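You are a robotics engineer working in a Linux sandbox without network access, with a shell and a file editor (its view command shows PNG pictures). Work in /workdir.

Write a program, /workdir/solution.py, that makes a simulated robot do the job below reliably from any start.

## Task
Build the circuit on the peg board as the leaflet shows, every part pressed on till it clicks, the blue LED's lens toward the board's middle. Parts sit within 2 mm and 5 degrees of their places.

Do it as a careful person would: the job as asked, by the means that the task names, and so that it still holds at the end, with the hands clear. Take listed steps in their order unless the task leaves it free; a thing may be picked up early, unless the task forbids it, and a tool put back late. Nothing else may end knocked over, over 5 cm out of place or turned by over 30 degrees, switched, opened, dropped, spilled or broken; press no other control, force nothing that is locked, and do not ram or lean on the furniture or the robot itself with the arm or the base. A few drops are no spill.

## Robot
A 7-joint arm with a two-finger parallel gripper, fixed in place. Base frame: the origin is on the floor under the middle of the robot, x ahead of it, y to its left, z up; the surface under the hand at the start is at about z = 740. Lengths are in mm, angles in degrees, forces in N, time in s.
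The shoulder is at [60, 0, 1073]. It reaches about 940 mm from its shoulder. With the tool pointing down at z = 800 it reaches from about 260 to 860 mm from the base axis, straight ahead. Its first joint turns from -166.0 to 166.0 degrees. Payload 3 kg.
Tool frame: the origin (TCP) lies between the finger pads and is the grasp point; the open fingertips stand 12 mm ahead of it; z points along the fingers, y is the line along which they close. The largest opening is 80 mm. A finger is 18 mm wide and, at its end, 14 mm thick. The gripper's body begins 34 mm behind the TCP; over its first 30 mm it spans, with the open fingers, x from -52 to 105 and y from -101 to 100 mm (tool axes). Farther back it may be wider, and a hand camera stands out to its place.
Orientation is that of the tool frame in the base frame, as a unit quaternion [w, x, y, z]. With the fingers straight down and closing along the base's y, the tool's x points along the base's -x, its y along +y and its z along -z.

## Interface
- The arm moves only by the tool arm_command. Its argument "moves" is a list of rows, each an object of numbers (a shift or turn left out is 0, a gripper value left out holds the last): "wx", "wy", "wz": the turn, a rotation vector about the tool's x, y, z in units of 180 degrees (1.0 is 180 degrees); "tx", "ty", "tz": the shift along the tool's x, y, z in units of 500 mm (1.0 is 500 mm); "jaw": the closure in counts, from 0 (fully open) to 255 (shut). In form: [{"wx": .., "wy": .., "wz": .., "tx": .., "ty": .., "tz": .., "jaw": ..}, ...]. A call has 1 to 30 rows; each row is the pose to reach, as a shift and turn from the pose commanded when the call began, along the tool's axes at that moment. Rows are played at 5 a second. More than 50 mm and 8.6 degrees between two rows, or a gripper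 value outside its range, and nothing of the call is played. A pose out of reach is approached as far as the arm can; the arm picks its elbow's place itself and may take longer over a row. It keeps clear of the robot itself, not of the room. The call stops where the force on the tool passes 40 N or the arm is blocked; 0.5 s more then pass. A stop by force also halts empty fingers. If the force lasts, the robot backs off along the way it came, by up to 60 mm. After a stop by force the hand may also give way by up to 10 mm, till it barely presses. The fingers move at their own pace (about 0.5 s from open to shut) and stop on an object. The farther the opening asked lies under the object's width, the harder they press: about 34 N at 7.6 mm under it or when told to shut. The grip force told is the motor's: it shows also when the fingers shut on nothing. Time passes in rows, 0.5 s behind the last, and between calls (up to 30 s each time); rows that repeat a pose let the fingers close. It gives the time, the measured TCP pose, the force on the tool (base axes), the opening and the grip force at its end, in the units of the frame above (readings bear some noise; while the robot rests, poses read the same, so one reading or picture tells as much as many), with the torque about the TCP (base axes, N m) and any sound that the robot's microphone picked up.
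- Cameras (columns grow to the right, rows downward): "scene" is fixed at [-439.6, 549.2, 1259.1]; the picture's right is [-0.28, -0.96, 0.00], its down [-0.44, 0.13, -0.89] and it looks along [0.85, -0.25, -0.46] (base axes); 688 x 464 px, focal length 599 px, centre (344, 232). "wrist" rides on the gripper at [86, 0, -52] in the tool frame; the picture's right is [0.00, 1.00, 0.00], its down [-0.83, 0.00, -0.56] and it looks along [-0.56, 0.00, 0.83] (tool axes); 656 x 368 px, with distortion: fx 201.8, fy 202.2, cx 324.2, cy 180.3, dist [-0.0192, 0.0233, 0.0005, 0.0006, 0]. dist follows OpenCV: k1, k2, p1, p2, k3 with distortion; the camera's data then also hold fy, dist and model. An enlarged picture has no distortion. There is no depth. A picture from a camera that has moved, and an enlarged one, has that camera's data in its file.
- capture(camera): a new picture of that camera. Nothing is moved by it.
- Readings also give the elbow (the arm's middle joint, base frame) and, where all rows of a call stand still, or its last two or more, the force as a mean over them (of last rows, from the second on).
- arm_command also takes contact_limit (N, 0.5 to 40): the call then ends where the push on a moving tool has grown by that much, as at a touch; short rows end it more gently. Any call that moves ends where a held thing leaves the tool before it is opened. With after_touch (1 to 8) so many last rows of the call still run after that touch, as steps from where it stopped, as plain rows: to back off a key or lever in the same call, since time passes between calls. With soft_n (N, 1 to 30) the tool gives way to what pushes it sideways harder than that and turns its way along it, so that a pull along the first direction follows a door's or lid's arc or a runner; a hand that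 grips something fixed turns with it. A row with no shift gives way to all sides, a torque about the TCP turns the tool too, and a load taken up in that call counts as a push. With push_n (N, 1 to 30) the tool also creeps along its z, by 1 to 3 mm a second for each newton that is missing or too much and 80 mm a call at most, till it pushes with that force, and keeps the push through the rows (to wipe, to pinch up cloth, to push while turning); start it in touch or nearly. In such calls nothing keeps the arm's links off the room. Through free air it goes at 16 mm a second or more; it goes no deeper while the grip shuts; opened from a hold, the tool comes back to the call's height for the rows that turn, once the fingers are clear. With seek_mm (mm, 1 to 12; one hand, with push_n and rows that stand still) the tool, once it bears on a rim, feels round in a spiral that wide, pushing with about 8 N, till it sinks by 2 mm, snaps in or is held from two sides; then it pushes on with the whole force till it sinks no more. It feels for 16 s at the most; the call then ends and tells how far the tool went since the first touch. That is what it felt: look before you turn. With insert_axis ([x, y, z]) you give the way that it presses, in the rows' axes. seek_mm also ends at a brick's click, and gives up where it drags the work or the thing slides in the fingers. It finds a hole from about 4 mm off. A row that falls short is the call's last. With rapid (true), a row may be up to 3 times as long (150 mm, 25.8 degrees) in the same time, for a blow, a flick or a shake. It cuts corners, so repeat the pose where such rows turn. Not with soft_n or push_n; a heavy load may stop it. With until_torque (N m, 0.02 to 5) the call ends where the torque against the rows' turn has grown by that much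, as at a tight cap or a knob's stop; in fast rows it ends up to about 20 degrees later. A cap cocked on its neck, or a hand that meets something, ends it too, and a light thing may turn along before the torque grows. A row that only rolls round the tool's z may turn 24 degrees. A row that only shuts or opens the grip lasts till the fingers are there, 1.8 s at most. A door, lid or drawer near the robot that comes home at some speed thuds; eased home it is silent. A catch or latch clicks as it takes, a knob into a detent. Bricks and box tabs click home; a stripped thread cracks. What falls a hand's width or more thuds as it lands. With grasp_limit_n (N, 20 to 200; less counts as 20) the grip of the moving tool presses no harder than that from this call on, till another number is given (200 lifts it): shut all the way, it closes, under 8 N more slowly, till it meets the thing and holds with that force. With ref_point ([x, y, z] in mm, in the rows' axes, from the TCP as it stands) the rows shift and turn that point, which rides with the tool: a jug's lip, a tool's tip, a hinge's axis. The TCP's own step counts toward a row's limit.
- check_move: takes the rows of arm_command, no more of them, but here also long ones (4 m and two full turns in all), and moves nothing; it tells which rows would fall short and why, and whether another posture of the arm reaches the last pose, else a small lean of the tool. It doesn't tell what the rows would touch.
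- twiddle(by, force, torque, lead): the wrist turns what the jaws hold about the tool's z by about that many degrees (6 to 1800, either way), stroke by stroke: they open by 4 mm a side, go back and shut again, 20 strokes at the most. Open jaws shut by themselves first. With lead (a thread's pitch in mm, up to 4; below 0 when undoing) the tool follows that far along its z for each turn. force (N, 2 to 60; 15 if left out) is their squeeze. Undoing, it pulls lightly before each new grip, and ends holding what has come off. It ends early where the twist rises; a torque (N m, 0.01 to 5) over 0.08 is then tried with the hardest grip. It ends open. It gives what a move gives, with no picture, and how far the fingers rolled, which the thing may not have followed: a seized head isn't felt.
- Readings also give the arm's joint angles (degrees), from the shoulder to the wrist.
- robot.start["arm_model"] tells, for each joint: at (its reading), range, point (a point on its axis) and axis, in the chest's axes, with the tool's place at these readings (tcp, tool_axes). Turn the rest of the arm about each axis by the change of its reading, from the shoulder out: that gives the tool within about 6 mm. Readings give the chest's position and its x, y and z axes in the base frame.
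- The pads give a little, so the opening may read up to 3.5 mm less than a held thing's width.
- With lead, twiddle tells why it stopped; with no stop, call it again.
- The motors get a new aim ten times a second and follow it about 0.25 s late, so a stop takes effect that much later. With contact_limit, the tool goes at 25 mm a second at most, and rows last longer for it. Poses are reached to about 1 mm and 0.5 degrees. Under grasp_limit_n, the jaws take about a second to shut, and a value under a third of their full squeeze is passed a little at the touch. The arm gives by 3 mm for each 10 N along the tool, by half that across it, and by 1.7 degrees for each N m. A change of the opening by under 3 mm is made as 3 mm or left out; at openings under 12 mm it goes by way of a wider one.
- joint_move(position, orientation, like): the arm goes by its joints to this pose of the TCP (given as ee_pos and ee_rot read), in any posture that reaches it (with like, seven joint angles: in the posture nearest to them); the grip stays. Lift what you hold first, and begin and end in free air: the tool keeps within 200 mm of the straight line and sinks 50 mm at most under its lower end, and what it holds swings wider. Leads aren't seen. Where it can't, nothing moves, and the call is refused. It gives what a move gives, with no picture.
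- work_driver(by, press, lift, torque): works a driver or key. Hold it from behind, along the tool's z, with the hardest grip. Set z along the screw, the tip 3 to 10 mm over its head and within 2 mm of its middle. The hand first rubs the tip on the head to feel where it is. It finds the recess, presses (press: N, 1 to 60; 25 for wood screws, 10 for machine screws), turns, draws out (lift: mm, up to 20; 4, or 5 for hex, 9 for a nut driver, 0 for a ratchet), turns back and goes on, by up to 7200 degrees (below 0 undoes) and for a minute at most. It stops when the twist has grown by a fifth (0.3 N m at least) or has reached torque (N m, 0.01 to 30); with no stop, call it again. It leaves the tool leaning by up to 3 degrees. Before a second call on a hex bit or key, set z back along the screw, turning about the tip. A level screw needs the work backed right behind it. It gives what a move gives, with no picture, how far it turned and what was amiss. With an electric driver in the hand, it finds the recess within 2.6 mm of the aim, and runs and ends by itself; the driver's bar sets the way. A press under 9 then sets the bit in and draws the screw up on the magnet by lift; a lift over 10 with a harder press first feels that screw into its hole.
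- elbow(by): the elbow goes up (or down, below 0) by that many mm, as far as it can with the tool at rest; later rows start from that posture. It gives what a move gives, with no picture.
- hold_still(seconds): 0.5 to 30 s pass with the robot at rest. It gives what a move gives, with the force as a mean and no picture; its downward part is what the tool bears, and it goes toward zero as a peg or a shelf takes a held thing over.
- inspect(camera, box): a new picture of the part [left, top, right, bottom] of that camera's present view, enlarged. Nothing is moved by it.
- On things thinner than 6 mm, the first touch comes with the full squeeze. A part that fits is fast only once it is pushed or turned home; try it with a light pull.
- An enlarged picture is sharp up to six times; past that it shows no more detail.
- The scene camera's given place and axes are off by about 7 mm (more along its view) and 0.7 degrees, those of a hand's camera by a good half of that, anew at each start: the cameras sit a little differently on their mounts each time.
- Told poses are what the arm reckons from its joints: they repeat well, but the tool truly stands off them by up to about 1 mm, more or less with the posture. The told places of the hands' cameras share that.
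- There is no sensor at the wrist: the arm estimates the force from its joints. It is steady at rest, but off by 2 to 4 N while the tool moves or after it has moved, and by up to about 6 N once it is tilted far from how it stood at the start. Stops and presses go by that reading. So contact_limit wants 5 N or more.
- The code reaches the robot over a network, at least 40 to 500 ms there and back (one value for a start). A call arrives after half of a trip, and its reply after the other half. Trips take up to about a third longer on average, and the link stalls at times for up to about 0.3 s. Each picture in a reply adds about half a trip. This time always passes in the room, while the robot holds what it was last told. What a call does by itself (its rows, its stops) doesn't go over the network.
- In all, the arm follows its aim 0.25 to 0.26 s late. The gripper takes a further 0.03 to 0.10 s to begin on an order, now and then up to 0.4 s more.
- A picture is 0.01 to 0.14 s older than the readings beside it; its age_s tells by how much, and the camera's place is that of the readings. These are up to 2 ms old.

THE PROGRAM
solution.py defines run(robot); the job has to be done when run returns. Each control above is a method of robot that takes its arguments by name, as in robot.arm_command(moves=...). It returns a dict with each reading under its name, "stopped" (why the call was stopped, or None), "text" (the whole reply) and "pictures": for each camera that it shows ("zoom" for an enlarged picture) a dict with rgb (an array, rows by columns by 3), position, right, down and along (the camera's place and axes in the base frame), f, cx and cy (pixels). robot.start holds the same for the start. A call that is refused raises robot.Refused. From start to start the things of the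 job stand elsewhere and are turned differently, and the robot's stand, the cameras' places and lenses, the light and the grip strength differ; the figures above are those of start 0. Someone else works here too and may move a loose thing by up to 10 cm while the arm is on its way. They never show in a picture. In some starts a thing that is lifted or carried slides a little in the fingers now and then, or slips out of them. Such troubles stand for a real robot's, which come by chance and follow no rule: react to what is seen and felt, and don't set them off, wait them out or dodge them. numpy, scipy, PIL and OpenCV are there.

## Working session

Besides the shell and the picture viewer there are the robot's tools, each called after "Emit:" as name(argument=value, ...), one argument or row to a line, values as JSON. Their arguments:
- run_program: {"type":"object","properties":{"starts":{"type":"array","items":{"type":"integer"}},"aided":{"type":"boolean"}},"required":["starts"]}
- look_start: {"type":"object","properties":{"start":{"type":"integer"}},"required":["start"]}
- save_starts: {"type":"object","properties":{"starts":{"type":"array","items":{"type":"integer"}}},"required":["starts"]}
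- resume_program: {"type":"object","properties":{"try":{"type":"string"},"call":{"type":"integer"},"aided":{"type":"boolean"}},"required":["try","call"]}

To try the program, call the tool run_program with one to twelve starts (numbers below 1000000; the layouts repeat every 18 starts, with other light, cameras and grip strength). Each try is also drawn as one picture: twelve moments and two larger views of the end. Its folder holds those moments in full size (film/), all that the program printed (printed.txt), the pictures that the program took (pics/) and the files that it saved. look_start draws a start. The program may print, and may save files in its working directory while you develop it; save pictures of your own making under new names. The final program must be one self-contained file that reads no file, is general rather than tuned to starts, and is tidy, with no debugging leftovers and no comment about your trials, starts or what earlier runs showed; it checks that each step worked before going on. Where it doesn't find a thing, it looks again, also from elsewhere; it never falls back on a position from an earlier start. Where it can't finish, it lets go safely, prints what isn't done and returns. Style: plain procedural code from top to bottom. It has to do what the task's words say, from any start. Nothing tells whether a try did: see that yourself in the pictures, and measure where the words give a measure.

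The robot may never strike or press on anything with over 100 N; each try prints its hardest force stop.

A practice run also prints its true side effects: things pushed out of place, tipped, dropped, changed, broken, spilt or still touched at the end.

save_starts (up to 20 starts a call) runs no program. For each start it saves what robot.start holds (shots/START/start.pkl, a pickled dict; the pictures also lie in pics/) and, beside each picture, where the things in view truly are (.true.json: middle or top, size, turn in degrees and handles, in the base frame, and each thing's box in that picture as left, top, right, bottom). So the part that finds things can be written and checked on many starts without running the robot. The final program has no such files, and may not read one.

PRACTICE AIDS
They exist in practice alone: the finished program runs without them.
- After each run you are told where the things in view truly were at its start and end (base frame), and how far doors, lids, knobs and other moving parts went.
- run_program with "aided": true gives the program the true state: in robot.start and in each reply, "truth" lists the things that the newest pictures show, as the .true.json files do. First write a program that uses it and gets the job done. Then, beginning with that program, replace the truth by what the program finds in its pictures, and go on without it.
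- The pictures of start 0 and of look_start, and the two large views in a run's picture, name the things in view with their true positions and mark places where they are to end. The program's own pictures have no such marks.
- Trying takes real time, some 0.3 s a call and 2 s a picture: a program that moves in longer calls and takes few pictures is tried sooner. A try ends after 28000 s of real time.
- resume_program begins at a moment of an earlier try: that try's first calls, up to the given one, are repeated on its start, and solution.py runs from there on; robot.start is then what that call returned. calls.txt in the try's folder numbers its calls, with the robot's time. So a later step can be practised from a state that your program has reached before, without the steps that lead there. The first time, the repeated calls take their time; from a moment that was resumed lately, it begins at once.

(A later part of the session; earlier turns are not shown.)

```bash
cd /workdir && cat src/d_pics.py src/e_board.py src/f_table.py
```

```text
# ---------------------------------------------------------------- pictures


def view_of(picture):
    """A picture with its camera; a fourth channel is kept for telling things from background."""
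    axes = np.stack([picture["right"], picture["down"], picture["along"]], 1)
    told = pose(picture["position"], Rotation.from_matrix(axes).as_matrix())
    image = np.dstack([picture["rgb"], np.zeros(picture["rgb"].shape[:2])]).astype(np.float32)
    return SimpleNamespace(told=told, pose=told, f=picture["f"], image=image,
                           centre=np.array([picture["cx"], picture["cy"]]) - 0.5,
                           clear=np.ones(image.shape[:2], np.float32))


def pixels(view, points, T=np.eye(4)):
    """Where points, given in the frame T, appear in the view."""
    q = apply(inv(view.pose) @ T, points)
    return view.centre + view.f * q[..., :2] / np.maximum(q[..., 2:], 1.0)


def sample(image, at, border=cv2.BORDER_REPLICATE):
    at = np.clip(at, -9999, 9999).astype(np.float32)
    return cv2.remap(image, at[..., 0], at[..., 1], cv2.INTER_LINEAR, borderMode=border)


def covered(view, solids, grow=0):
    """The pixels that these solids cover."""
    mask = np.zeros(view.clear.shape, np.uint8)
    for s in solids:
        ahead = s.points[apply(inv(view.pose), s.points)[:, 2] > 10]
        if len(ahead):
            cv2.fillConvexPoly(mask, cv2.convexHull(np.round(4 * pixels(view, ahead)).astype(np.int32)), 1, shift=2)
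    return cv2.dilate(mask, np.ones((2 * grow + 1,) * 2, np.uint8)) > 0


def look(job, points, zoom=6.0, past_load=True):
    """An enlarged hand-camera picture that just holds the given points."""
    lens = job.robot.start["pictures"]["wrist"]
    size = np.array(lens["rgb"].shape[1::-1])
    q = apply(inv(tool_pose(job) @ MOUNT @ job.correction), points)
    at = (lens["cx"], lens["cy"]) + lens["f"] * q[:, :2] / np.maximum(q[:, 2:], 20.0)
    low, high = np.clip(at.min(0), 0, size), np.clip(at.max(0), 0, size)
    half = size / 2 * np.clip(((high - low) / size).max(), 1 / zoom, 1)
    middle = np.clip((low + high) / 2, half, size - half)
    box = [int(round(x)) for x in (*(middle - half), *(middle + half))]
    view = view_of(job.robot.inspect(camera="wrist", box=box)["pictures"]["zoom"])
    view.pose = view.told @ job.correction
    view.tool = view.told @ inv(MOUNT)
    view.opening = job.reading["opening"]
    view.clear[covered(view, fingers(view.tool, view.opening), round(view.f / 130))] = 0
    view.clear[max(0, int(pixels(view, (24, 0, -32), view.tool)[1])):] = 0
    if job.load and past_load:
        view.clear[covered(view, placed(view.tool @ job.load.held, job.load.kind.solids), round(view.f / 50))] = 0
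    job.shift = np.array(job.reading["ee_pos"]) - view.tool[:3, 3]
    return view


def camera_at(job, target, distance, twist, slant, aside=0.0):
    """The tool pose that sets the camera so far from the target, its sight so far off the vertical."""
    facing = turn("z", azimuth(job, target) + twist)
    eye = np.asarray(target) + apply(facing @ turn("y", -slant), (0, aside, distance))
    tool = facing @ turn("y", np.clip(18 - slant, -20, 20)) @ DOWN
    return pose(eye - apply(tool, MOUNT[:3, 3])) @ tool


def top_view(view, frame, half, scale):
    """The view laid out on the plane of a frame (columns along x, rows along y), and where it is valid."""
    x, y = np.meshgrid(*(np.arange(int(2 * n * scale)) / scale - n for n in half))
    ground = np.stack([x, y, np.zeros_like(x)], -1)
    at = pixels(view, ground, frame)
    ahead = apply(inv(view.pose) @ frame, ground)[..., 2] > 30
    return sample(view.image, at), ahead & (sample(view.clear, at, cv2.BORDER_CONSTANT) > 0.99)


def stencil(polygon, angle, scale):
    """A polygon, turned by angle, drawn as an averaging kernel."""
    half = int(np.ceil(norm(polygon, axis=1).max() * scale)) + 1
    kernel = np.zeros((2 * half + 1,) * 2, np.uint8)
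    corners = half + scale * polygon @ turn("z", angle)[:2, :2].T
    cv2.fillConvexPoly(kernel, np.round(16 * corners).astype(np.int32), 255, cv2.LINE_AA, 4)
    return kernel.astype(np.float32) / kernel.sum()


def peak(score, frame, half, scale, angle):
    """The best value of a map over a top view, and the pose that it stands for."""
    row, column = np.unravel_index(np.argmax(score), score.shape)
    return score[row, column], frame @ pose((column / scale - half[0], row / scale - half[1], 0)) @ turn("z", angle)


# ---------------------------------------------------------------- fitting a model to pictures


def sightings(view, model, T, reach):
    """Seeks the model's visible edges within reach of where the pose T puts them.

    Gives the model points that were found, the normal (camera axes) of the plane of sight that
    each should lie in, their pixels per mm, and how many were sought.
    """
    seen_from = inv(T) @ view.pose
    edges, eye = model.edges, seen_from[:3, 3]
    facing = np.einsum("nij,nj->ni", edges["faces"], unit(eye - edges["at"]))
    edges = edges[(facing.prod(1) < 0) & ((edges["tint"][:, 3] > 0) | (facing[:, 0] > 0.15))]
    at = pixels(view, edges["at"], T)
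    if len(edges):
        before, behind = crossings(model.solids, edges["at"], eye)
        clear = sample(view.clear, at[None], cv2.BORDER_CONSTANT)[0] > 0.99
        keep = clear & ~before & ~(behind & (edges["tint"][:, 3] > 0))
        edges, at = edges[keep], at[keep]
    if not len(edges):
        return np.zeros((0, 3)), np.zeros((0, 3)), np.zeros(0), 0
    along = unit(pixels(view, edges["at"] + 0.1 * edges["along"], T) - at)
    normal = along[:, ::-1] * (1, -1)
    spread = (normal * (pixels(view, edges["at"] + 0.1 * edges["out"], T) - at)).sum(1) * 10
    normal *= np.where(spread < 0, -1, 1)[:, None]
    scale = view.f / np.maximum(apply(inv(seen_from), edges["at"])[:, 2], 1)
    span = np.maximum(reach * scale, 1.5)
    ramp = np.linspace(-1, 1, 2 * int(np.clip(1.5 * np.median(span), 4, 30)) + 1)
    drawn = edges["width"][:, None] > 0
    apart = np.maximum(np.where(drawn[:, 0], 1.6, 1.0), np.maximum(edges["width"] * np.abs(spread) * 0.9, span / 20))

    def profile(side):
        where = at[:, None] + (np.outer(span, ramp) + side * apart[:, None])[..., None] * normal[:, None]
        colours = sum(sample(view.image, where + k * along[:, None]) for k in (-0.8, 0.8)) / 2
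        return np.einsum("nkc,nc->nk", colours, edges["tint"])

    inner, middle, outer = profile(-1), profile(0), profile(1)
    response = np.where(drawn, middle - (inner + outer) / 2, inner - outer)
    strength = (response - drawn * np.abs(inner - outer) / 4) / (np.abs(middle).mean(1, keepdims=True) + 20)
    crest = (response >= np.roll(response, 1, 1)) & (response >= np.roll(response, -1, 1)) & (np.abs(ramp) < 1)
    merit = crest * (strength > 0.06) * np.minimum(strength, 0.3 + 0.2 * strength) * (1 - 0.4 * ramp ** 2)
    rows, best = np.arange(len(edges)), np.clip(np.argmax(merit, 1), 1, len(ramp) - 2)
    left, top, right = (response[rows, best + k] for k in (-1, 0, 1))
    between = np.clip(0.5 * (left - right) / np.minimum(left - 2 * top + right, -1e-6), -0.5, 0.5)
    hit = at + (span * (ramp[best] + between * (ramp[1] - ramp[0])))[:, None] * normal
    planes = np.c_[normal, -(normal * (hit - view.centre)).sum(1) / view.f]
    found = merit[rows, best] > 0
    return edges["at"][found], planes[found], scale[found], len(edges)


def agreement(views, model, T, reach):
    """How many of the model's edge samples the views show within reach, and how many they ought to show."""
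    found = [sightings(view, model, T, reach) for view in views]
    return sum(len(f[0]) for f in found), sum(f[3] for f in found)


def fit(views, model, T, reaches, stiffness=(0.1,) * 6, frame=None):
    """Refines a pose, held to its start by a stiffness along and about its own axes or a frame's.

    Gives the pose and the share of the edges that agree with it.
    """
    axes = np.eye(6) if frame is None else np.kron(np.eye(2), (inv(frame) @ T)[:3, :3])
    start, spring, share = T, axes.T @ np.diag(np.square(stiffness)) @ axes, 0.0
    for reach in reaches:
        found = [sightings(view, model, T, reach) for view in views]
        points, scale = np.vstack([f[0] for f in found]), np.concatenate([f[2] for f in found])
        if len(points) < 8:
            return T, 0.0
        planes = np.vstack([np.c_[f[1], np.zeros(len(f[1]))] @ inv(view.pose) for f, view in zip(found, views)])
        for softness in (0.6, 0.3, 0.2):
            local = planes @ T
            miss = scale * ((local[:, :3] * points).sum(1) + local[:, 3])
            J = scale[:, None] * np.c_[local[:, :3], np.radians(np.cross(points, local[:, :3]))]
            weighted = J.T / (1 + (miss / np.maximum(0.4, softness * reach * scale)) ** 2)
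            T = T @ step(-np.linalg.solve(weighted @ J + spring, weighted @ miss + spring @ unstep(inv(start) @ T)))
        share = (np.abs(miss) < np.maximum(0.7, 0.4 * scale)).sum() / sum(f[3] for f in found)
    return T, share


# ---------------------------------------------------------------- the board
# Its frame lies in the middle of the printed sheet, x toward column 9 and y toward row P.

TABLE = 740.0  # roughly
SHEET = 12.9  # the printed sheet over the table
BATTERY_OUTLINE = rectangle(32.4, 40.05, -90.47)


def peg(name):
    return np.array([28 * (int(name[1]) - 4.5), 28 * (3 - "PQRSTUV".index(name[0])), 0.0])


def board_model():
    edges = [marks(rectangle(145, 103), 0.1, LIGHT, gap=4), marks(BATTERY_OUTLINE, 0, -LIGHT, 0.7, 3)]
    for a, b in (("P2", "Q2"), ("U2", "V2"), ("P4", "P9"), ("V4", "V9"), ("R5", "T5"), ("R7", "T7"), ("R9", "T9")):
        half = np.abs(peg(a) - peg(b))[:2] / 2
        outline = octagon(*(half + np.where(half > 0, 8.54, 8.0)), 4.11, *(peg(a) + peg(b))[:2] / 2)
        edges.append(marks(outline, 0, -LIGHT, 0.7, 3))
    return SimpleNamespace(edges=np.concatenate(edges), solids=[solid(prism(rectangle(155, 113), -0.3, -SHEET))])


BOARD = board_model()
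PEGS = solid(prism(rectangle(143, 101), 0, 5.85))


def spot_board(view, frame, half, scale):
    """A rough pose of the board in one view: a light sheet with a dark rim on all four sides."""
    image, valid = top_view(view, frame, half, scale)
    shade = np.log(image @ LIGHT.astype(np.float32) + 10)
    darkest = cv2.erode(shade, np.ones((3, 3)))
    peaks = []
    for angle in range(0, 180, 4):
        sides = []
        for hx, hy, x, y in ((0, 85, 145, 0), (0, 85, -145, 0), (125, 0, 0, 103), (125, 0, 0, -103)):
            def strip(picture, out, width):
                centre = np.array((x, y)) * (1 + out / norm((x, y)))
                return cv2.filter2D(picture, -1, stencil(rectangle(hx or width, hy or width, *centre), angle, scale))
            sides.append(strip(shade, -14, 8) - strip(darkest, 5, 3))
        seen = cv2.filter2D(valid.astype(np.float32), -1, stencil(rectangle(150, 108), angle, scale))
        peaks.append(peak((np.min(sides, 0) + np.mean(sides, 0)) * (seen > 0.8), frame, half, scale, angle))
    return max(peaks, key=lambda p: p[0])[1]


def built_board(job):
    """The board with the parts that are on it, as a model to fit."""
    edges = [BOARD.edges]
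    for place in job.done:
        printed, R = place.kind.print.edges[::2].copy(), place.pose[:3, :3]
        printed["at"] = apply(place.pose, printed["at"])
        printed["along"], printed["out"] = printed["along"] @ R.T, printed["out"] @ R.T
        edges.append(printed)
    return SimpleNamespace(edges=np.concatenate(edges), solids=BOARD.solids + solids_of(job.done))


def board_near(job, target):
    """Seeks the board around a point from above. Gives its pose and the view that shows it, or None."""
    if not 300 < radius(job, target) < 850 or not move(job, camera_at(job, target, 380, 0, 20)):
        return None
    rough = spot_board(look(job, prism(circle(270, *target[:2]), target[2])), pose(target), (380, 380), 0.4)
    if norm(rough[:2, 3] - target[:2]) < 200:
        move(job, camera_at(job, rough[:3, 3], 300, 0, 15))
    view = look(job, apply(rough, prism(rectangle(175, 135), 0)))
    fits = [fit([view], built_board(job), rough @ turn("z", flip), (14, 10, 6, 3, 2, 1, 1)) for flip in (0, 180)]
    T, share = max(fits, key=lambda f: f[1])
    return (T, view) if share > 0.55 else None


def find_board(job):
    """Seeks the board where the scene camera suggests, and then where the hand camera does as it turns."""
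    home = aim_of(job)
    level = pose((*home[:2, 3], TABLE + SHEET))
    found = board_near(job, spot_board(view_of(job.robot.start["pictures"]["scene"]), level, (700, 700), 0.25)[:3, 3])
    for twist in (0, 90, -90, 180):
        if not found:
            move(job, pose(home[:3, 3]) @ turn("z", azimuth(job, home[:3, 3]) + twist) @ DOWN)
            found = board_near(job, spot_board(look(job, [level[:3, 3]], 1), level, (450, 450), 0.3)[:3, 3])
    return found


def slide_board(job, T):
    """Takes over the board's place and turn on the table from a measured pose."""
    job.board = job.board @ step(unstep(inv(job.board) @ T) * (1, 1, 0, 0, 0, 1))


def sight_board(job, views):
    """The board's pose as these views show it, or None if it is no longer where it was."""
    T, share = fit(views, built_board(job), job.board, (4, 2, 1, 0.6), (0.1, 0.1, 3, 10, 10, 0.1))
    note("board", round(share, 2), unstep(inv(job.board) @ T), pic=(views[0], built_board(job), T) if share < 0.6 else None)  #dbg
    if share < 0.5:
        return None
    slide_board(job, T)
    return T


def follow_board(job):
    """Finds the board again after it has been moved."""
    move(job, lift(max(0, job.table + 150 - aim_of(job)[2, 3])) @ aim_of(job))
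    found = board_near(job, job.board[:3, 3])
    note("follow board", found and unstep(inv(job.board) @ found[0]))  #dbg
    if found:
        slide_board(job, found[0])
    return bool(found)


def reconcile(job, found):
    """Sets the board's pose and the camera's place on the hand so that the sightings of all views agree."""
    def misses(x):
        rows = [x[6:] * (0.5, 0.5, 0.5, 2, 2, 2)]
        for view, (points, planes, scale, _) in found:
            rows.append(scale * (planes * apply(inv(view.told @ step(x[6:])) @ job.board @ step(x[:6]), points)).sum(1))
        return np.concatenate(rows)

    x = least_squares(misses, least_squares(misses, np.zeros(12)).x, loss="cauchy", f_scale=0.7).x
    job.board, job.correction = job.board @ step(x[:6]), step(x[6:])
    job.table = job.board[2, 3] - SHEET


def calibrate(job, view):
    """Finds the camera's true place on the hand, and the board's, from several sides."""
    found, missed = [(view, sightings(view, BOARD, job.board, 0.8))], 0
    for distance, twist, slant in ((190, -70, 25), (190, 0, 45), (190, 80, 10), (190, 150, 5), (180, 0, -5)):
        tool = camera_at(job, job.board[:3, 3], distance, twist, slant)
        if posture(job, tool) is not None and move(job, tool):
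            view = look(job, apply(job.board, prism(rectangle(150, 108), 0)))
            T, share = max((fit([view], BOARD, job.board, (*wide, 10, 6, 3, 1.5, 0.8)) for wide in ((), (20, 14))), key=lambda f: f[1])
            note("calibrate", round(share, 2), unstep(inv(job.board) @ T), unstep(job.correction))  #dbg
            missed += share < 0.6
            if share >= 0.6:
                found.append((view, sightings(view, BOARD, T, 0.8)))
                reconcile(job, found)
    return len(found) > 2 and missed < 2


# ---------------------------------------------------------------- the table

MAT = 6.0
LEAFLET = SimpleNamespace(edges=marks(rectangle(210, 148.5, 0, 148.5), 0, LIGHT, gap=8),
                          solids=[solid(prism(rectangle(210, 148.5, 0, 148.5), -0.3, -4))])
SPAN = (720, 400)


def hue_of(rgb):
    """Colour without brightness."""
    shares = rgb[..., :3] + 4
    return 3 * shares / shares.sum(-1, keepdims=True)


def usual(colours):
    """The colour that most of these pixels have."""
    some = colours[::1 + len(colours) // 400]
    near = norm(some[:, None] - some, axis=2) < 0.08
    return np.median(some[near[np.argmax(near.sum(1))]], 0)


def on_plan(job, mask, scale):
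    """The points of the table for which a mask over its plan is set."""
    return apply(job.plan, np.c_[np.argwhere(mask)[:, ::-1] / scale - SPAN, np.zeros(mask.sum())])


def plan_mask(job, solids, scale, grow=0):
    mask = np.zeros((int(2 * SPAN[1] * scale), int(2 * SPAN[0] * scale)), np.uint8)
    for s in solids:
        corners = (apply(inv(job.plan), s.corners)[:, :2] + SPAN) * scale
        cv2.fillConvexPoly(mask, cv2.convexHull(np.round(corners).astype(np.int32)), 1)
    return cv2.dilate(mask, np.ones((2 * round(grow * scale) + 1,) * 2, np.uint8)) > 0


def find_leaflet(job, views):
    """The leaflet and its stand as a solid: behind the board, a long foot where all views show paper."""
    frame, half, scale = job.plan @ pose((0, 250, 0)), (450, 250), 0.4
    paper = np.min([np.where(valid, cv2.dilate(np.log(image[..., 0] + 10), np.ones((5, 5))), 9)
                    for image, valid in (top_view(view, frame, half, scale) for view in views)], 0)
    paper[paper == 9] = np.median(paper[paper < 9])
    peaks = []
    for angle in range(-44, 45, 2):
        def strip(*shape):
            return cv2.filter2D(paper, -1, stencil(rectangle(*shape), angle, scale))
        inside = np.min([strip(25, 8, x, 10) for x in (-183, -65, 65, 183)], 0)
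        outside = np.max([strip(205, 3, 0, -12), strip(6, 10, -228, 0), strip(6, 10, 228, 0)], 0)
        peaks.append(peak(inside - outside, frame, half, scale, angle))
    foot = max(peaks, key=lambda p: p[0])[1] @ pose((0, -7, 5.5)) @ turn("x", 60)
    fits = [fit(views, LEAFLET, foot @ pose((x, 0, 0)), (14, 10, 6, 4, 3), (0.1, 3, 0.1, 100, 3, 3)) for x in (0, 18, -18, 36, -36)]
    sheet = max(fits, key=lambda f: f[1])[0]
    corners = apply(sheet, prism(rectangle(212, 150, 0, 148), 0))
    return solid(corners, np.c_[corners[:, :2] - np.outer(corners[:, 2] - job.table, sheet[:2, 2]) / 2, np.full(4, job.table)])


def find_grounds(job, views, scale=0.5):
    """The table top and the mats on it, each as a solid with its colour."""
    image, valid = 0, False
    for view in views[::-1]:
        view.clear[covered(view, [job.leaflet], 3)] = 0
        layer, seen = top_view(view, job.plan @ lift(MAT), SPAN, scale)
        image, valid = np.where(seen[..., None], layer, image), valid | seen
    hue = hue_of(cv2.GaussianBlur(image, (0, 0), 1))
    board = placed(job.board, BOARD.solids)
    job.white = usual(hue[valid & plan_mask(job, board, scale)])
    valid &= ~plan_mask(job, board, scale, 6)
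    grounds, rest, top = [], valid & plan_mask(job, board, scale, 70), job.table
    for _ in range(3):
        colour = usual(hue[rest])
        alike = valid & (norm(hue - colour, axis=2) < max(0.04, 0.45 * norm(colour - job.white)))
        count, labels, sizes, _ = cv2.connectedComponentsWithStats(
            cv2.morphologyEx(alike.astype(np.uint8), cv2.MORPH_OPEN, np.ones((3, 3))), connectivity=4)
        areas = sizes[1:, 4] / scale ** 2
        if count < 2 or areas.max() < 15000:
            break
        keep = 1 + np.flatnonzero(areas > 5000 if not grounds else areas == areas.max())
        points = on_plan(job, np.isin(labels, keep), scale)[:, :2].astype(np.float32)
        outline = cv2.boxPoints(cv2.minAreaRect(points)) if grounds else cv2.convexHull(points)[:, 0]
        grounds.append(SimpleNamespace(solid=solid(prism(outline, top, top - 20)), colour=colour, top=top))
        if len(grounds) == 1:
            valid &= plan_mask(job, [grounds[0].solid], scale, 10)
            rest = valid & plan_mask(job, board, scale, 280) & ~alike
        else:
            rest &= ~plan_mask(job, [grounds[-1].solid], scale, 4)
        top = job.table + MAT
    return grounds


def find_walls(job):
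    """A wall along each edge of the table that faces neither the robot nor the scene camera."""
    corners = cv2.boxPoints(cv2.minAreaRect(np.float32(job.grounds[0].solid.corners[:, :2])))
    watchers = np.array([job.shoulder, job.robot.start["pictures"]["scene"]["position"]])[:, :2]
    walls = []
    for a, b in zip(corners, np.roll(corners, -1, 0)):
        out = 200 * unit(a + b - 2 * corners.mean(0))
        if ((watchers - a) @ out < 0).all():
            walls.append(solid(prism(np.array([a, b, b + out, a + out]), job.table, job.table + 600)))
    return walls


def look_over_table(job):
    """Wide views from over the board and from either side of it."""
    views = []
    for aside, distance in ((0, 470), (-250, 400), (250, 400)):
        target = apply(job.plan, np.r_[(aside, -90) + min(job.doubt, 3) * job.dice.uniform(-20, 20, 2), 0])
        target[:2] += max(0, 430 - radius(job, target)) * job.plan[:2, 1]
        move(job, camera_at(job, target, distance, 0, 8), 80)
        unwind(job)
        views.append(look(job, [target], 1))
    return views


def square(side):
    return np.ones((2 * int(side / 2) + 1,) * 2, np.uint8)


def mark_things(job, view):
    """Fills the view's fourth channel with how unlike the table and its mats each pixel is."""
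    smooth = cv2.GaussianBlur(view.image, (0, 0), 0.8)
    hue, shade = hue_of(smooth), smooth[..., :3].mean(2)
    scale = view.f / (view.pose[2, 3] - job.table)
    table, *mats = [np.uint8(covered(view, [ground.solid])) for ground in job.grounds]
    view.known = (table > 0) & (view.clear > 0)
    view.known &= ~covered(view, [job.leaflet] + placed(job.board, BOARD.solids), round(scale))
    places = [cv2.erode(sum(mats, 0 * table), square(16 * scale)) == 0] + [cv2.dilate(m, square(10 * scale)) > 0 for m in mats]
    unlike = np.full(view.clear.shape, np.inf)
    for ground, there in zip(job.grounds, places):
        vivid = norm(ground.colour - job.white)
        off = norm(hue - ground.colour, axis=2) / max(0.14, vivid)
        bare = there & view.known & (off < 0.3)
        if vivid < 0.14 and bare.sum() > 500:
            black = np.float32((off < 1.3) * (1.7 - 3.3 * shade / np.median(shade[bare])))
            off = np.maximum(off, cv2.morphologyEx(black, cv2.MORPH_OPEN, square(5 * scale)))  # but no strip of shadow
        unlike = np.minimum(unlike, np.where(there, off, np.inf))
    keep_things(view, np.clip((unlike - 0.35) / 0.5, 0, 1), scale)


def keep_things(view, thing, scale):
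    """Stores a map of things as the view's fourth channel, without specks and holes."""
    sealed = cv2.morphologyEx(np.uint8((thing > 0.4) & view.known), cv2.MORPH_CLOSE, square(2 * scale))
    _, labels, sizes, _ = cv2.connectedComponentsWithStats(1 - sealed, connectivity=4)
    inner = cv2.erode(np.uint8((labels == 0) | (sizes[labels, 4] < 500 * scale ** 2)), square(3))
    view.image[..., 3] = 255 * cv2.morphologyEx(np.maximum(thing, inner), cv2.MORPH_OPEN, square(3))
```

```bash
cd /workdir && cat src/g_travel.py src/h_parts.py src/i_find.py
```

```text
# ---------------------------------------------------------------- getting about

OVER = 82.0  # the tool's height over the table on its way


def reachable(job, T):
    key = (*np.round(T[:3, 3] / 8), *np.round(30 * T[:3, 1:3]).ravel())
    if key not in job.reached:
        job.reached[key] = (posture(job, T) or 0) > job.table + 70
    return job.reached[key]


def scenery(job):
    return [ground.solid for ground in job.grounds] + placed(job.board, BOARD.solids + [PEGS]) + job.tall


def travel(job, T, opening=None, again=True):
    """Goes up, across at a height over the table, and down to T, keeping off the leaflet and the walls."""
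    start = aim_of(job)
    ends = [lift(max(0, job.table + OVER - P[2, 3])) @ P for P in (start, T)]
    room = min(8, *(clearance(placed(P, BODY), job.tall) - 0.1 for P in ends))
    for back in (0, 40, 80, 120, 180):
        inward = [pose(-back * np.append(unit((P[:3, 3] - job.shoulder)[:2]), 0)) @ P for P in ends]
        stops = [start, ends[0], *inward, ends[1]]
        path = [P for A, B in zip(stops, stops[1:]) if not np.allclose(A, B) for P in line(job, A, B)]
        if all(clearance(placed(P, BODY), job.tall) > room and reachable(job, P) for P in path[:-1]):
            break
    arrived = play(job, path + [ends[1]] * 2, opening)
    if arrived and abs(job.reading["joint angles"][2]) > 30:
        j = job.reading["joint angles"]  #dbg
        job.reading = job.robot.elbow(by=300)
        note("elbow", np.round(j), np.round(job.reading["joint angles"]))  #dbg
    arrived = arrived and (np.allclose(ends[1], T) or move(job, T))
    if not arrived: note("travel", str(job.reading["stopped"])[:60], tool_pose(job)[:3, 3], "for", T[:3, 3], "from", start[:3, 3], back, job.miss, np.round(job.reading["joint angles"]))  #dbg
    if arrived or job.reading["stopped"] or not again:
        return arrived
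    return travel(job, T, opening, False)


def look_from_two_sides(job, target, half):
    """Two close views of a patch of the table, from left and right as far as the arm can get there."""
    patch = apply(pose(target) @ turn("z", azimuth(job, target)), prism(rectangle(*half), 0))
    distance, views = max(110 + 0.6 * max(half), 2.3 * half[0]), []
    sides = (1, -1) if azimuth(job, aim_of(job)[:3, 3]) > azimuth(job, target) else (-1, 1)
    for side in sides:
        for aside, slant in product((0.4, 0.2, 0, -0.2), (12, 25, 38, 50)):
            tool = camera_at(job, target, distance / np.cos(np.radians(slant)) ** 0.7, 0, slant, side * aside * distance)
            if clearance(placed(tool, BODY), job.tall, 16) > 15 and reachable(job, tool):
                travel(job, tool, 80)
                views.append(look(job, patch))
                mark_things(job, views[-1])
                break
    return views


# ---------------------------------------------------------------- the parts
# A part's frame lies on its top face midway between its end studs, x along the row of studs.

PLATE, FOOT = 4.2, 7.35  # the plate's underside, and the sockets' rims, below the top face


def hold(axis, centre, width, cost):
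    """A way to pinch a part: along which of its axes, where, and how wide it is there."""
    return SimpleNamespace(axis=np.eye(3)["xyz".index(axis)], centre=np.array(centre, float), width=width, cost=cost)


def kind_of(name, studs, outline, printed, mounted=(), holds=()):
    """A kind of part: its solids, the edges that show it by its contour, its print or both, and its holds."""
    solids = [solid(prism(outline, -0.4, 0.5 - PLATE)), *mounted]
    solids += [solid(prism(circle(4.85, x, sides=10), 0.5 - PLATE, -FOOT)) for x in studs]
    solids += [solid(prism(circle(1.85, x, sides=6), -0.4, 2.8)) for x in studs]
    contour, printed = np.concatenate([s.edges for s in solids]), np.concatenate(printed)
    (hx, hy), y, z = np.ptp(outline, axis=0) / 2, outline[:, 1].mean(), -PLATE / 2
    offsets = [x for x in (0, 6, -6, 13, -13, 24, -24, 45, -45, 64, -64) if abs(x) < hx - 7]
    holds = list(holds) + [hold("y", (x, y, z), 2 * hy, abs(x) / 6 + y / 2) for x in offsets]
    holds += [hold("z", (x, 0, -2.3), 10.2, 8) for x in (studs[0], studs[-1])]
    if hx < 39:
        holds.append(hold("x", (0, y, z), 2 * hx, 3 if hx < 36 else 12))
    return SimpleNamespace(name=name, solids=solids, corners=np.vstack([s.corners for s in solids]), size=(hx, hy),
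                           middle=y, studs=studs, holds=holds, edges=np.concatenate([contour, printed]),
                           contour=SimpleNamespace(solids=solids, edges=contour),
                           print=SimpleNamespace(solids=solids, edges=printed))


def link(name, count):
    studs = 28 * (np.arange(count) - (count - 1) / 2)
    printed = [marks(circle(4.55, x), 0.3, GREEN) for x in studs]
    printed += [marks(circle(4.8, x), z, GREEN, up=-1) for x in studs for z in (-PLATE, 0.7 - FOOT)]
    printed += [marks([(x + d, -3.5), (x + d, 3.5)], 0, GREEN, 1.0, 1.2) for x in studs[:-1] for d in (11, 14, 17)]
    return kind_of(name, studs, octagon(studs[-1] + 7.1, 6.5, 3.7), printed)


def module(name, label, ink, mounted=(), holds=()):
    """A grey plate with a label; the tint label tells that from the plate, and ink its lines from it."""
    printed = [marks([(x, -7.5), (x, 7.5)], 0, ink, 0.6, 1.2) for x in (-21.41, 21.41)]
    if label is not None:
        printed += [marks(circle(4.44, x), 0.57, -label) for x in (-28, 28)]
        printed += [marks(octagon(37.55, 9.75, 5.4), 0, label)]
    return kind_of(name, (-28, 28), octagon(38.9, 11.1, 6.2), printed, mounted, holds)


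def column(*rings, x=0.0):
    return solid(*(prism(circle(r, x, sides=12), z) for r, z in rings))


TWO, THREE, SIX = link("two-stud link", 2), link("three-stud link", 3), link("six-stud link", 6)
RESISTOR = module("resistor", -LIGHT, LIGHT)
SWITCH = module("switch", -RED, LIGHT, [solid(prism(rectangle(8.4, 4.4), 0, 2.5)), solid(prism(rectangle(6.8, 3), 2.5, 9))])
FUSE = module("fuse", -BLUE, -RED, [solid(prism(rectangle(5, 3), 0, 4))])
LED = module("LED", -BLUE, LIGHT, [column((2.6, 0), (2.6, 5), x=16)])
CAPACITOR = module("capacitor", None, -LIGHT, [column((2.6, 0), (2.6, 6))])
LAMP = module("lamp", -BLUE, -RED, [column((7.4, 0), (7.4, 4.4)), column((5.5, 4.4), (5.5, 12.5)),
                                    column((4.3, 12.5), (6, 17.5), (5.1, 21.3), (2.3, 23.8))],
              [hold("x", (0, 0, z), 11.8, 3) for z in (9, 12)])
MOTOR = module("motor", -LIGHT, LIGHT, [column((9.9, 0), (9.9, 24.5))],
               [hold("x", (0, 0, z), 19.8, 3) for z in (12, 17)])
OVERTURNED = module("overturned module", None, -LIGHT)  # of whichever kind
BATTERY = kind_of("battery", (-28, 28), rectangle(38.6, 31.2, 0, 20.7),
                  [marks(circle(4.44, x), 0.57, LIGHT) for x in (-28, 28)]
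                  + [marks(rectangle(3.4, 4.6, x, y), 0, RED) for x, y in ((-34.5, 21.2), (34.5, 40.2))],
                  [solid(prism(rectangle(29.4, 19.6, 0, 31), 0, 7), prism(rectangle(29.4, 13, 0, 31.5), 14.3)),
                   *(solid(prism(rectangle(1.3, 19.7, x, 31), 0, 13.3)) for x in (-28.1, 28.1))],
                  [hold("x", (0, 29, 5), 58.8, 0)])

# The leaflet, level by level. A part's x runs from its first peg to its second: so the battery's
# cells lie toward column 0, and the LED's lens toward the board's middle.
CIRCUIT = (((BATTERY, "T2", "R2"), (TWO, "P2", "Q2"), (TWO, "U2", "V2"), (SIX, "P4", "P9"), (SIX, "V4", "V9"),
            (THREE, "R5", "T5"), (THREE, "R7", "T7"), (THREE, "R9", "T9")),
           ((TWO, "Q2", "R2"), (TWO, "T2", "U2"), (SWITCH, "P2", "P4"), (FUSE, "V2", "V4"), (RESISTOR, "P5", "R5"),
            (RESISTOR, "P7", "R7"), (RESISTOR, "T9", "V9"), (LED, "V5", "T5"), (LAMP, "T7", "V7"), (MOTOR, "P9", "R9")),
           ((CAPACITOR, "R5", "R7"), (CAPACITOR, "T7", "T9")))


def places_of_circuit():
    """Each part's place, as its pose on the board when it is snapped on."""
    return [SimpleNamespace(kind=kind, level=level, name=f"{kind.name} {a}-{b}",
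                            pose=pose((peg(a) + peg(b)) / 2) @ lift(12.35 + 7.0 * level) @ turn("z", heading(peg(b) - peg(a))))
            for level, row in enumerate(CIRCUIT) for kind, a, b in row]


def solids_of(parts, frame=np.eye(4)):
    return [s for part in parts for s in placed(frame @ part.pose, part.kind.solids)]


# ---------------------------------------------------------------- finding the loose parts

ON_EDGE = (38.9, 3.5)
STANCES = ([(kind, kind.size, roll, 0) for kind in (TWO, THREE, SIX) for roll in (0, 50, -50, 90, -90, 158, -158)]
           + [(kind, kind.size, 0, 0) for kind in (RESISTOR, CAPACITOR, FUSE)]
           + [(OVERTURNED, OVERTURNED.size, 165, flip) for flip in (0, 180)]
           + [(kind, ON_EDGE, roll, flip) for kind, roll in ((LAMP, 100), (MOTOR, 100), (OVERTURNED, 90)) for flip in (0, 180)]
           + [(BATTERY, BATTERY.size, 0, flip) for flip in (0, 90, 180, 270)])


def unexplained(views, solids, frame, half, scale):
    """Level slices through what the solids leave unexplained: 1 where all views show a thing, -1 where one shows none."""
    layers = []
    for view in views:
        free = view.known & ~covered(view, solids, 1 + round(2 * view.f / (view.pose[2, 3] - frame[2, 3])))
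        layer = SimpleNamespace(**{**vars(view), "image": view.image[..., 3] / 127.5 - 1, "clear": np.float32(free)})
        slices = [top_view(layer, frame @ lift(z), half, scale) for z in (5, 11, 17, 22)]
        layers.append([np.where(valid, image, np.nan) for image, valid in slices])
    return np.nan_to_num(np.fmin.reduce(layers), nan=-0.1)


def blobs_of(mask, least):
    """The mask's patches of at least so many pixels, the largest first."""
    _, labels, sizes, _ = cv2.connectedComponentsWithStats(cv2.morphologyEx(np.uint8(mask), cv2.MORPH_OPEN, np.ones((2, 2))))
    return [labels == 1 + k for k in np.argsort(-sizes[1:, 4]) if sizes[1 + k, 4] >= least]


def guesses(slices, blob, frame, half, scale):
    """Kinds and rough poses that might account for a blob."""
    bars = {}
    for size in {stance[1] for stance in STANCES}:
        shown, height = (slices[1:].max(0), 12) if size == ON_EDGE else (slices[:2].max(0), 8)
        peaks = [peak(np.where(blob, cv2.filter2D(shown, -1, stencil(rectangle(*size), angle, scale)), -1),
                      frame @ lift(height), half, scale, angle) for angle in range(0, 180, 5)]
        filled, T = max(peaks, key=lambda p: p[0])
        if filled > (-0.3 if size == ON_EDGE else 0.3):
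            bars[size] = T
    return [(kind, bars[size] @ turn("z", flip) @ turn("x", roll) @ pose((0, -kind.middle, 2)))
            for kind, size, roll, flip in STANCES if size in bars]


def colour_at(job, views, T, xs, ys, z=0.0):
    """The middling colour at a grid of points of a part where it glares least; black if a view shows no thing there."""
    x, y = np.meshgrid(xs, ys)
    grid = np.stack([x, y, np.full(x.shape, z)], -1)
    colours = [np.median(sample(view.image, pixels(view, grid, T)), (0, 1)) for view in views]
    return min((colour[:3] * (colour[3] > 100) for colour in colours), key=sum) / job.white


def named_module(job, views, T):
    """Which module lies face up at T, by its label and what stands on it; and its pose."""
    label = colour_at(job, views, T, np.r_[-33:34:2.0], (-8, -7, -6, 6, 7, 8))
    rim = colour_at(job, views, T, np.r_[-30:31:2.0], (-10.3, 10.3)).mean()
    red, green, blue = hue_of(label)
    if red - blue < 0.2:
        top = min(colour_at(job, views, T, np.r_[-2:3.0] + x, np.r_[-2:3.0] + y, 24.5).mean() for x, y in circle(6, sides=6))
        return (CAPACITOR if label.mean() > 0.86 * rim else SWITCH if label.mean() > 0.5 * rim
                else MOTOR if top > 0.52 * rim else RESISTOR), T
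    if green - blue > 1.7 * (red - green):
        return LAMP, T
    lenses = [hue_of(colour_at(job, views, T, np.r_[-1:2.0] + x, (-1, 0, 1), 3))[2] for x in (16, -16)]
    return (LED, T @ turn("z", 180 * np.argmax(lenses))) if max(lenses) > 1.1 else (FUSE, T)


def named_on_edge(views, T):
    """Which module stands on its edge at T, by what juts out from either face; and its pose."""
    for (kind, x, lowest), P in product(((MOTOR, 7.7, 7), (LAMP, 1, 17)), (T, T @ lift(-PLATE) @ turn("x", 180))):
        points = [[(side * x, 0, z) for side in (1, -1) for z in range(lowest, 22, 2)]]
        if all(sample(view.image, pixels(view, points, P))[..., 3].mean() > 105 for view in views):
            return kind, fit(views, kind, P, (2, 1, 0.6))[0]
    return OVERTURNED, T


def best_of(job, views, candidates):
    """The candidate whose edges the views bear out best, or None if they bear out none."""
    best, most = None, 0
    for kind, T in candidates:
        T = fit(views, kind, T, (3, 2, 1, 0.6))[0]
        agreed, sought = agreement(views, kind, T, 0.6)
        if agreed > 0.55 * sought and 2 * agreed - sought > most and apply(T, kind.corners)[:, 2].min() > job.table - 2.5:
            best, most = SimpleNamespace(kind=kind, pose=T), 2 * agreed - sought
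    return best


def whole_part(job, views, rough):
    """The best of these guesses, or of the links that it may be a stretch of, if the views show all of it."""
    candidates = []
    for kind, T in rough:
        T = fit(views, kind.contour, T, (7, 4, 2), (0.1, 0.1, 0.3, 0.2, 0.5, 0.1))[0]
        face_up = kind.size == RESISTOR.size and tilt_of(T) < 50
        candidates.append(named_module(job, views, fit(views, kind, T, (2, 1))[0]) if face_up else (kind, T))
    part = best_of(job, views, candidates)
    if part and part.kind.size == RESISTOR.size and 50 < tilt_of(part.pose) < 135:
        part.kind, part.pose = named_on_edge(views, part.pose)
    if part and part.kind in (TWO, THREE):
        part = best_of(job, views, [(kind, part.pose @ pose((x, 0, 0))) for kind in (TWO, THREE, SIX)
                                    for x in kind.studs - part.kind.studs[0] if x <= kind.studs[-1] - part.kind.studs[-1]])
    if part and all(sample(view.clear, pixels(view, part.kind.corners, part.pose)[None], cv2.BORDER_CONSTANT).min() > 0.99
                    for view in views):
        return part
    return None


def identify(job, views, frame, half, scale=0.5):
    """Adds the parts that the views show on a level patch and that are not yet known."""
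    dismissed = False
    while len(views) > 1:
        slices = unexplained(views, solids_of(job.loose), frame, half, scale)
        blobs = blobs_of(np.where(dismissed, 0, slices[:3].max(0)) > 0, 150 * scale ** 2)
        if not blobs:
            break
        blob = cv2.dilate(np.uint8(blobs[0]), square(3)) > 0
        part = whole_part(job, views, guesses(slices, blob, frame, half, scale))
        if part and all(norm(part.pose[:3, 3] - other.pose[:3, 3]) > 5 for other in job.loose):
            job.loose.append(part)
        else:
            dismissed = dismissed | blob


def scan(job, target, half):
    identify(job, look_from_two_sides(job, target, half), pose((*target[:2], job.table)), np.full(2, norm(half)))


def still_shown(views, part):
    """Whether the views that should show a known part do."""
    points = np.vstack([s.corners.mean(0) for s in part.kind.solids])
    for view in views:
        at = pixels(view, points, part.pose)[None]
        if sample(np.float32(view.known), at, cv2.BORDER_CONSTANT).min() > 0.99 and sample(view.image, at)[..., 3].mean() < 100:
            return False
    return True


def lacking(job, kind):
    """How many parts of a kind are neither on the board nor known to lie about."""
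    return sum(place.kind is kind for place in job.todo) - sum(part.kind is kind for part in job.loose)


def survey(job, views):
    """Scans what the wide views show beyond the known parts, till none is lacking; the rest is kept as clutter."""
    scale, tried = 0.5, []
    for view in views:
        mark_things(job, view)
    job.loose = [part for part in job.loose if still_shown(views, part) and lacking(job, part.kind) >= 0]
    table = cv2.erode(np.uint8(plan_mask(job, [job.grounds[0].solid], scale)), square(16 * scale)) > 0
    table &= ~plan_mask(job, [job.leaflet], scale, 6)
    job.clutter = []
    while any(lacking(job, place.kind) > 0 for place in job.todo):
        shown = unexplained(views, solids_of(job.loose), job.plan, SPAN, scale)[:3].max(0) > 0
        shown &= table & ~plan_mask(job, solids_of(job.loose), scale, 8)
        shown = cv2.morphologyEx(np.uint8(shown), cv2.MORPH_CLOSE, square(10 * scale))
        patches = [on_plan(job, blob, scale) for blob in blobs_of(shown, 120 * scale ** 2)]
        patches = [p for p in patches if radius(job, p.mean(0)) < 950]
        tries = [sum(norm(p.mean(0) - spot) < 25 for spot in tried) for p in patches]
        if min(tries, default=2) > 1:
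            job.clutter = [solid(prism(p[:, :2], job.table, job.table + 20)) for p in patches]
            return
        here = tool_pose(job)[:3, 3]
        order = sorted(zip(tries, patches), key=lambda pair: (pair[0], norm(pair[1].mean(0) - here)))
        frame = turn("z", azimuth(job, order[0][1].mean(0)))
        group = apply(inv(frame), order[0][1])
        tried.append(order[0][1].mean(0))
        for count, patch in order[1:]:
            larger = np.vstack([group, apply(inv(frame), patch)])
            if count == 0 and (np.ptp(larger, axis=0)[:2] < (125, 200)).all():
                group = larger
                tried.append(patch.mean(0))
        target = apply(frame, (group.min(0) + group.max(0)) / 2) + (0, 0, 10)
        scan(job, target, np.maximum(np.ptp(group, axis=0)[:2] / 2 + 18, 55 + 25 * order[0][0]))


def look_over_board(job):
    """Two views of the board from fixed perches, each with the board's pose in it; none if the board is lost."""
    for _ in range(2):
        views = []
        for perch in job.perches:
            travel(job, job.board @ perch, 80)
            views.append(look(job, apply(job.board, prism(rectangle(160, 118), 0, 25))))
            views[-1].board = sight_board(job, views[-1:])
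        unwind(job)
        if all(view.board is not None for view in views):
            return views
        if not follow_board(job):
            break
    return []


def mark_changes(view, before):
    """Fills the view's fourth channel with how unlike an earlier view of the board each pixel is."""
    corners = prism(rectangle(160, 118), 8)
    warp = cv2.getPerspectiveTransform(*(np.float32(pixels(v, corners, v.board)) for v in (before, view)))
    old = cv2.warpPerspective(np.dstack([before.image[..., :3], before.clear]), warp, view.clear.shape[::-1])
    view.known = (old[..., 3] > 0.99) & (view.clear > 0) & covered(view, placed(view.board, [PEGS]))
    new, old = (np.log(cv2.GaussianBlur(image[..., :3], (0, 0), 0.7) + 20) for image in (view.image, old))
    off = np.maximum(cv2.erode(old, square(3)) - new, new - cv2.dilate(old, square(3))).max(2)
    keep_things(view, np.clip((off - 0.06) / 0.2, 0, 1), view.f / (view.pose[2, 3] - view.board[2, 3]))
```

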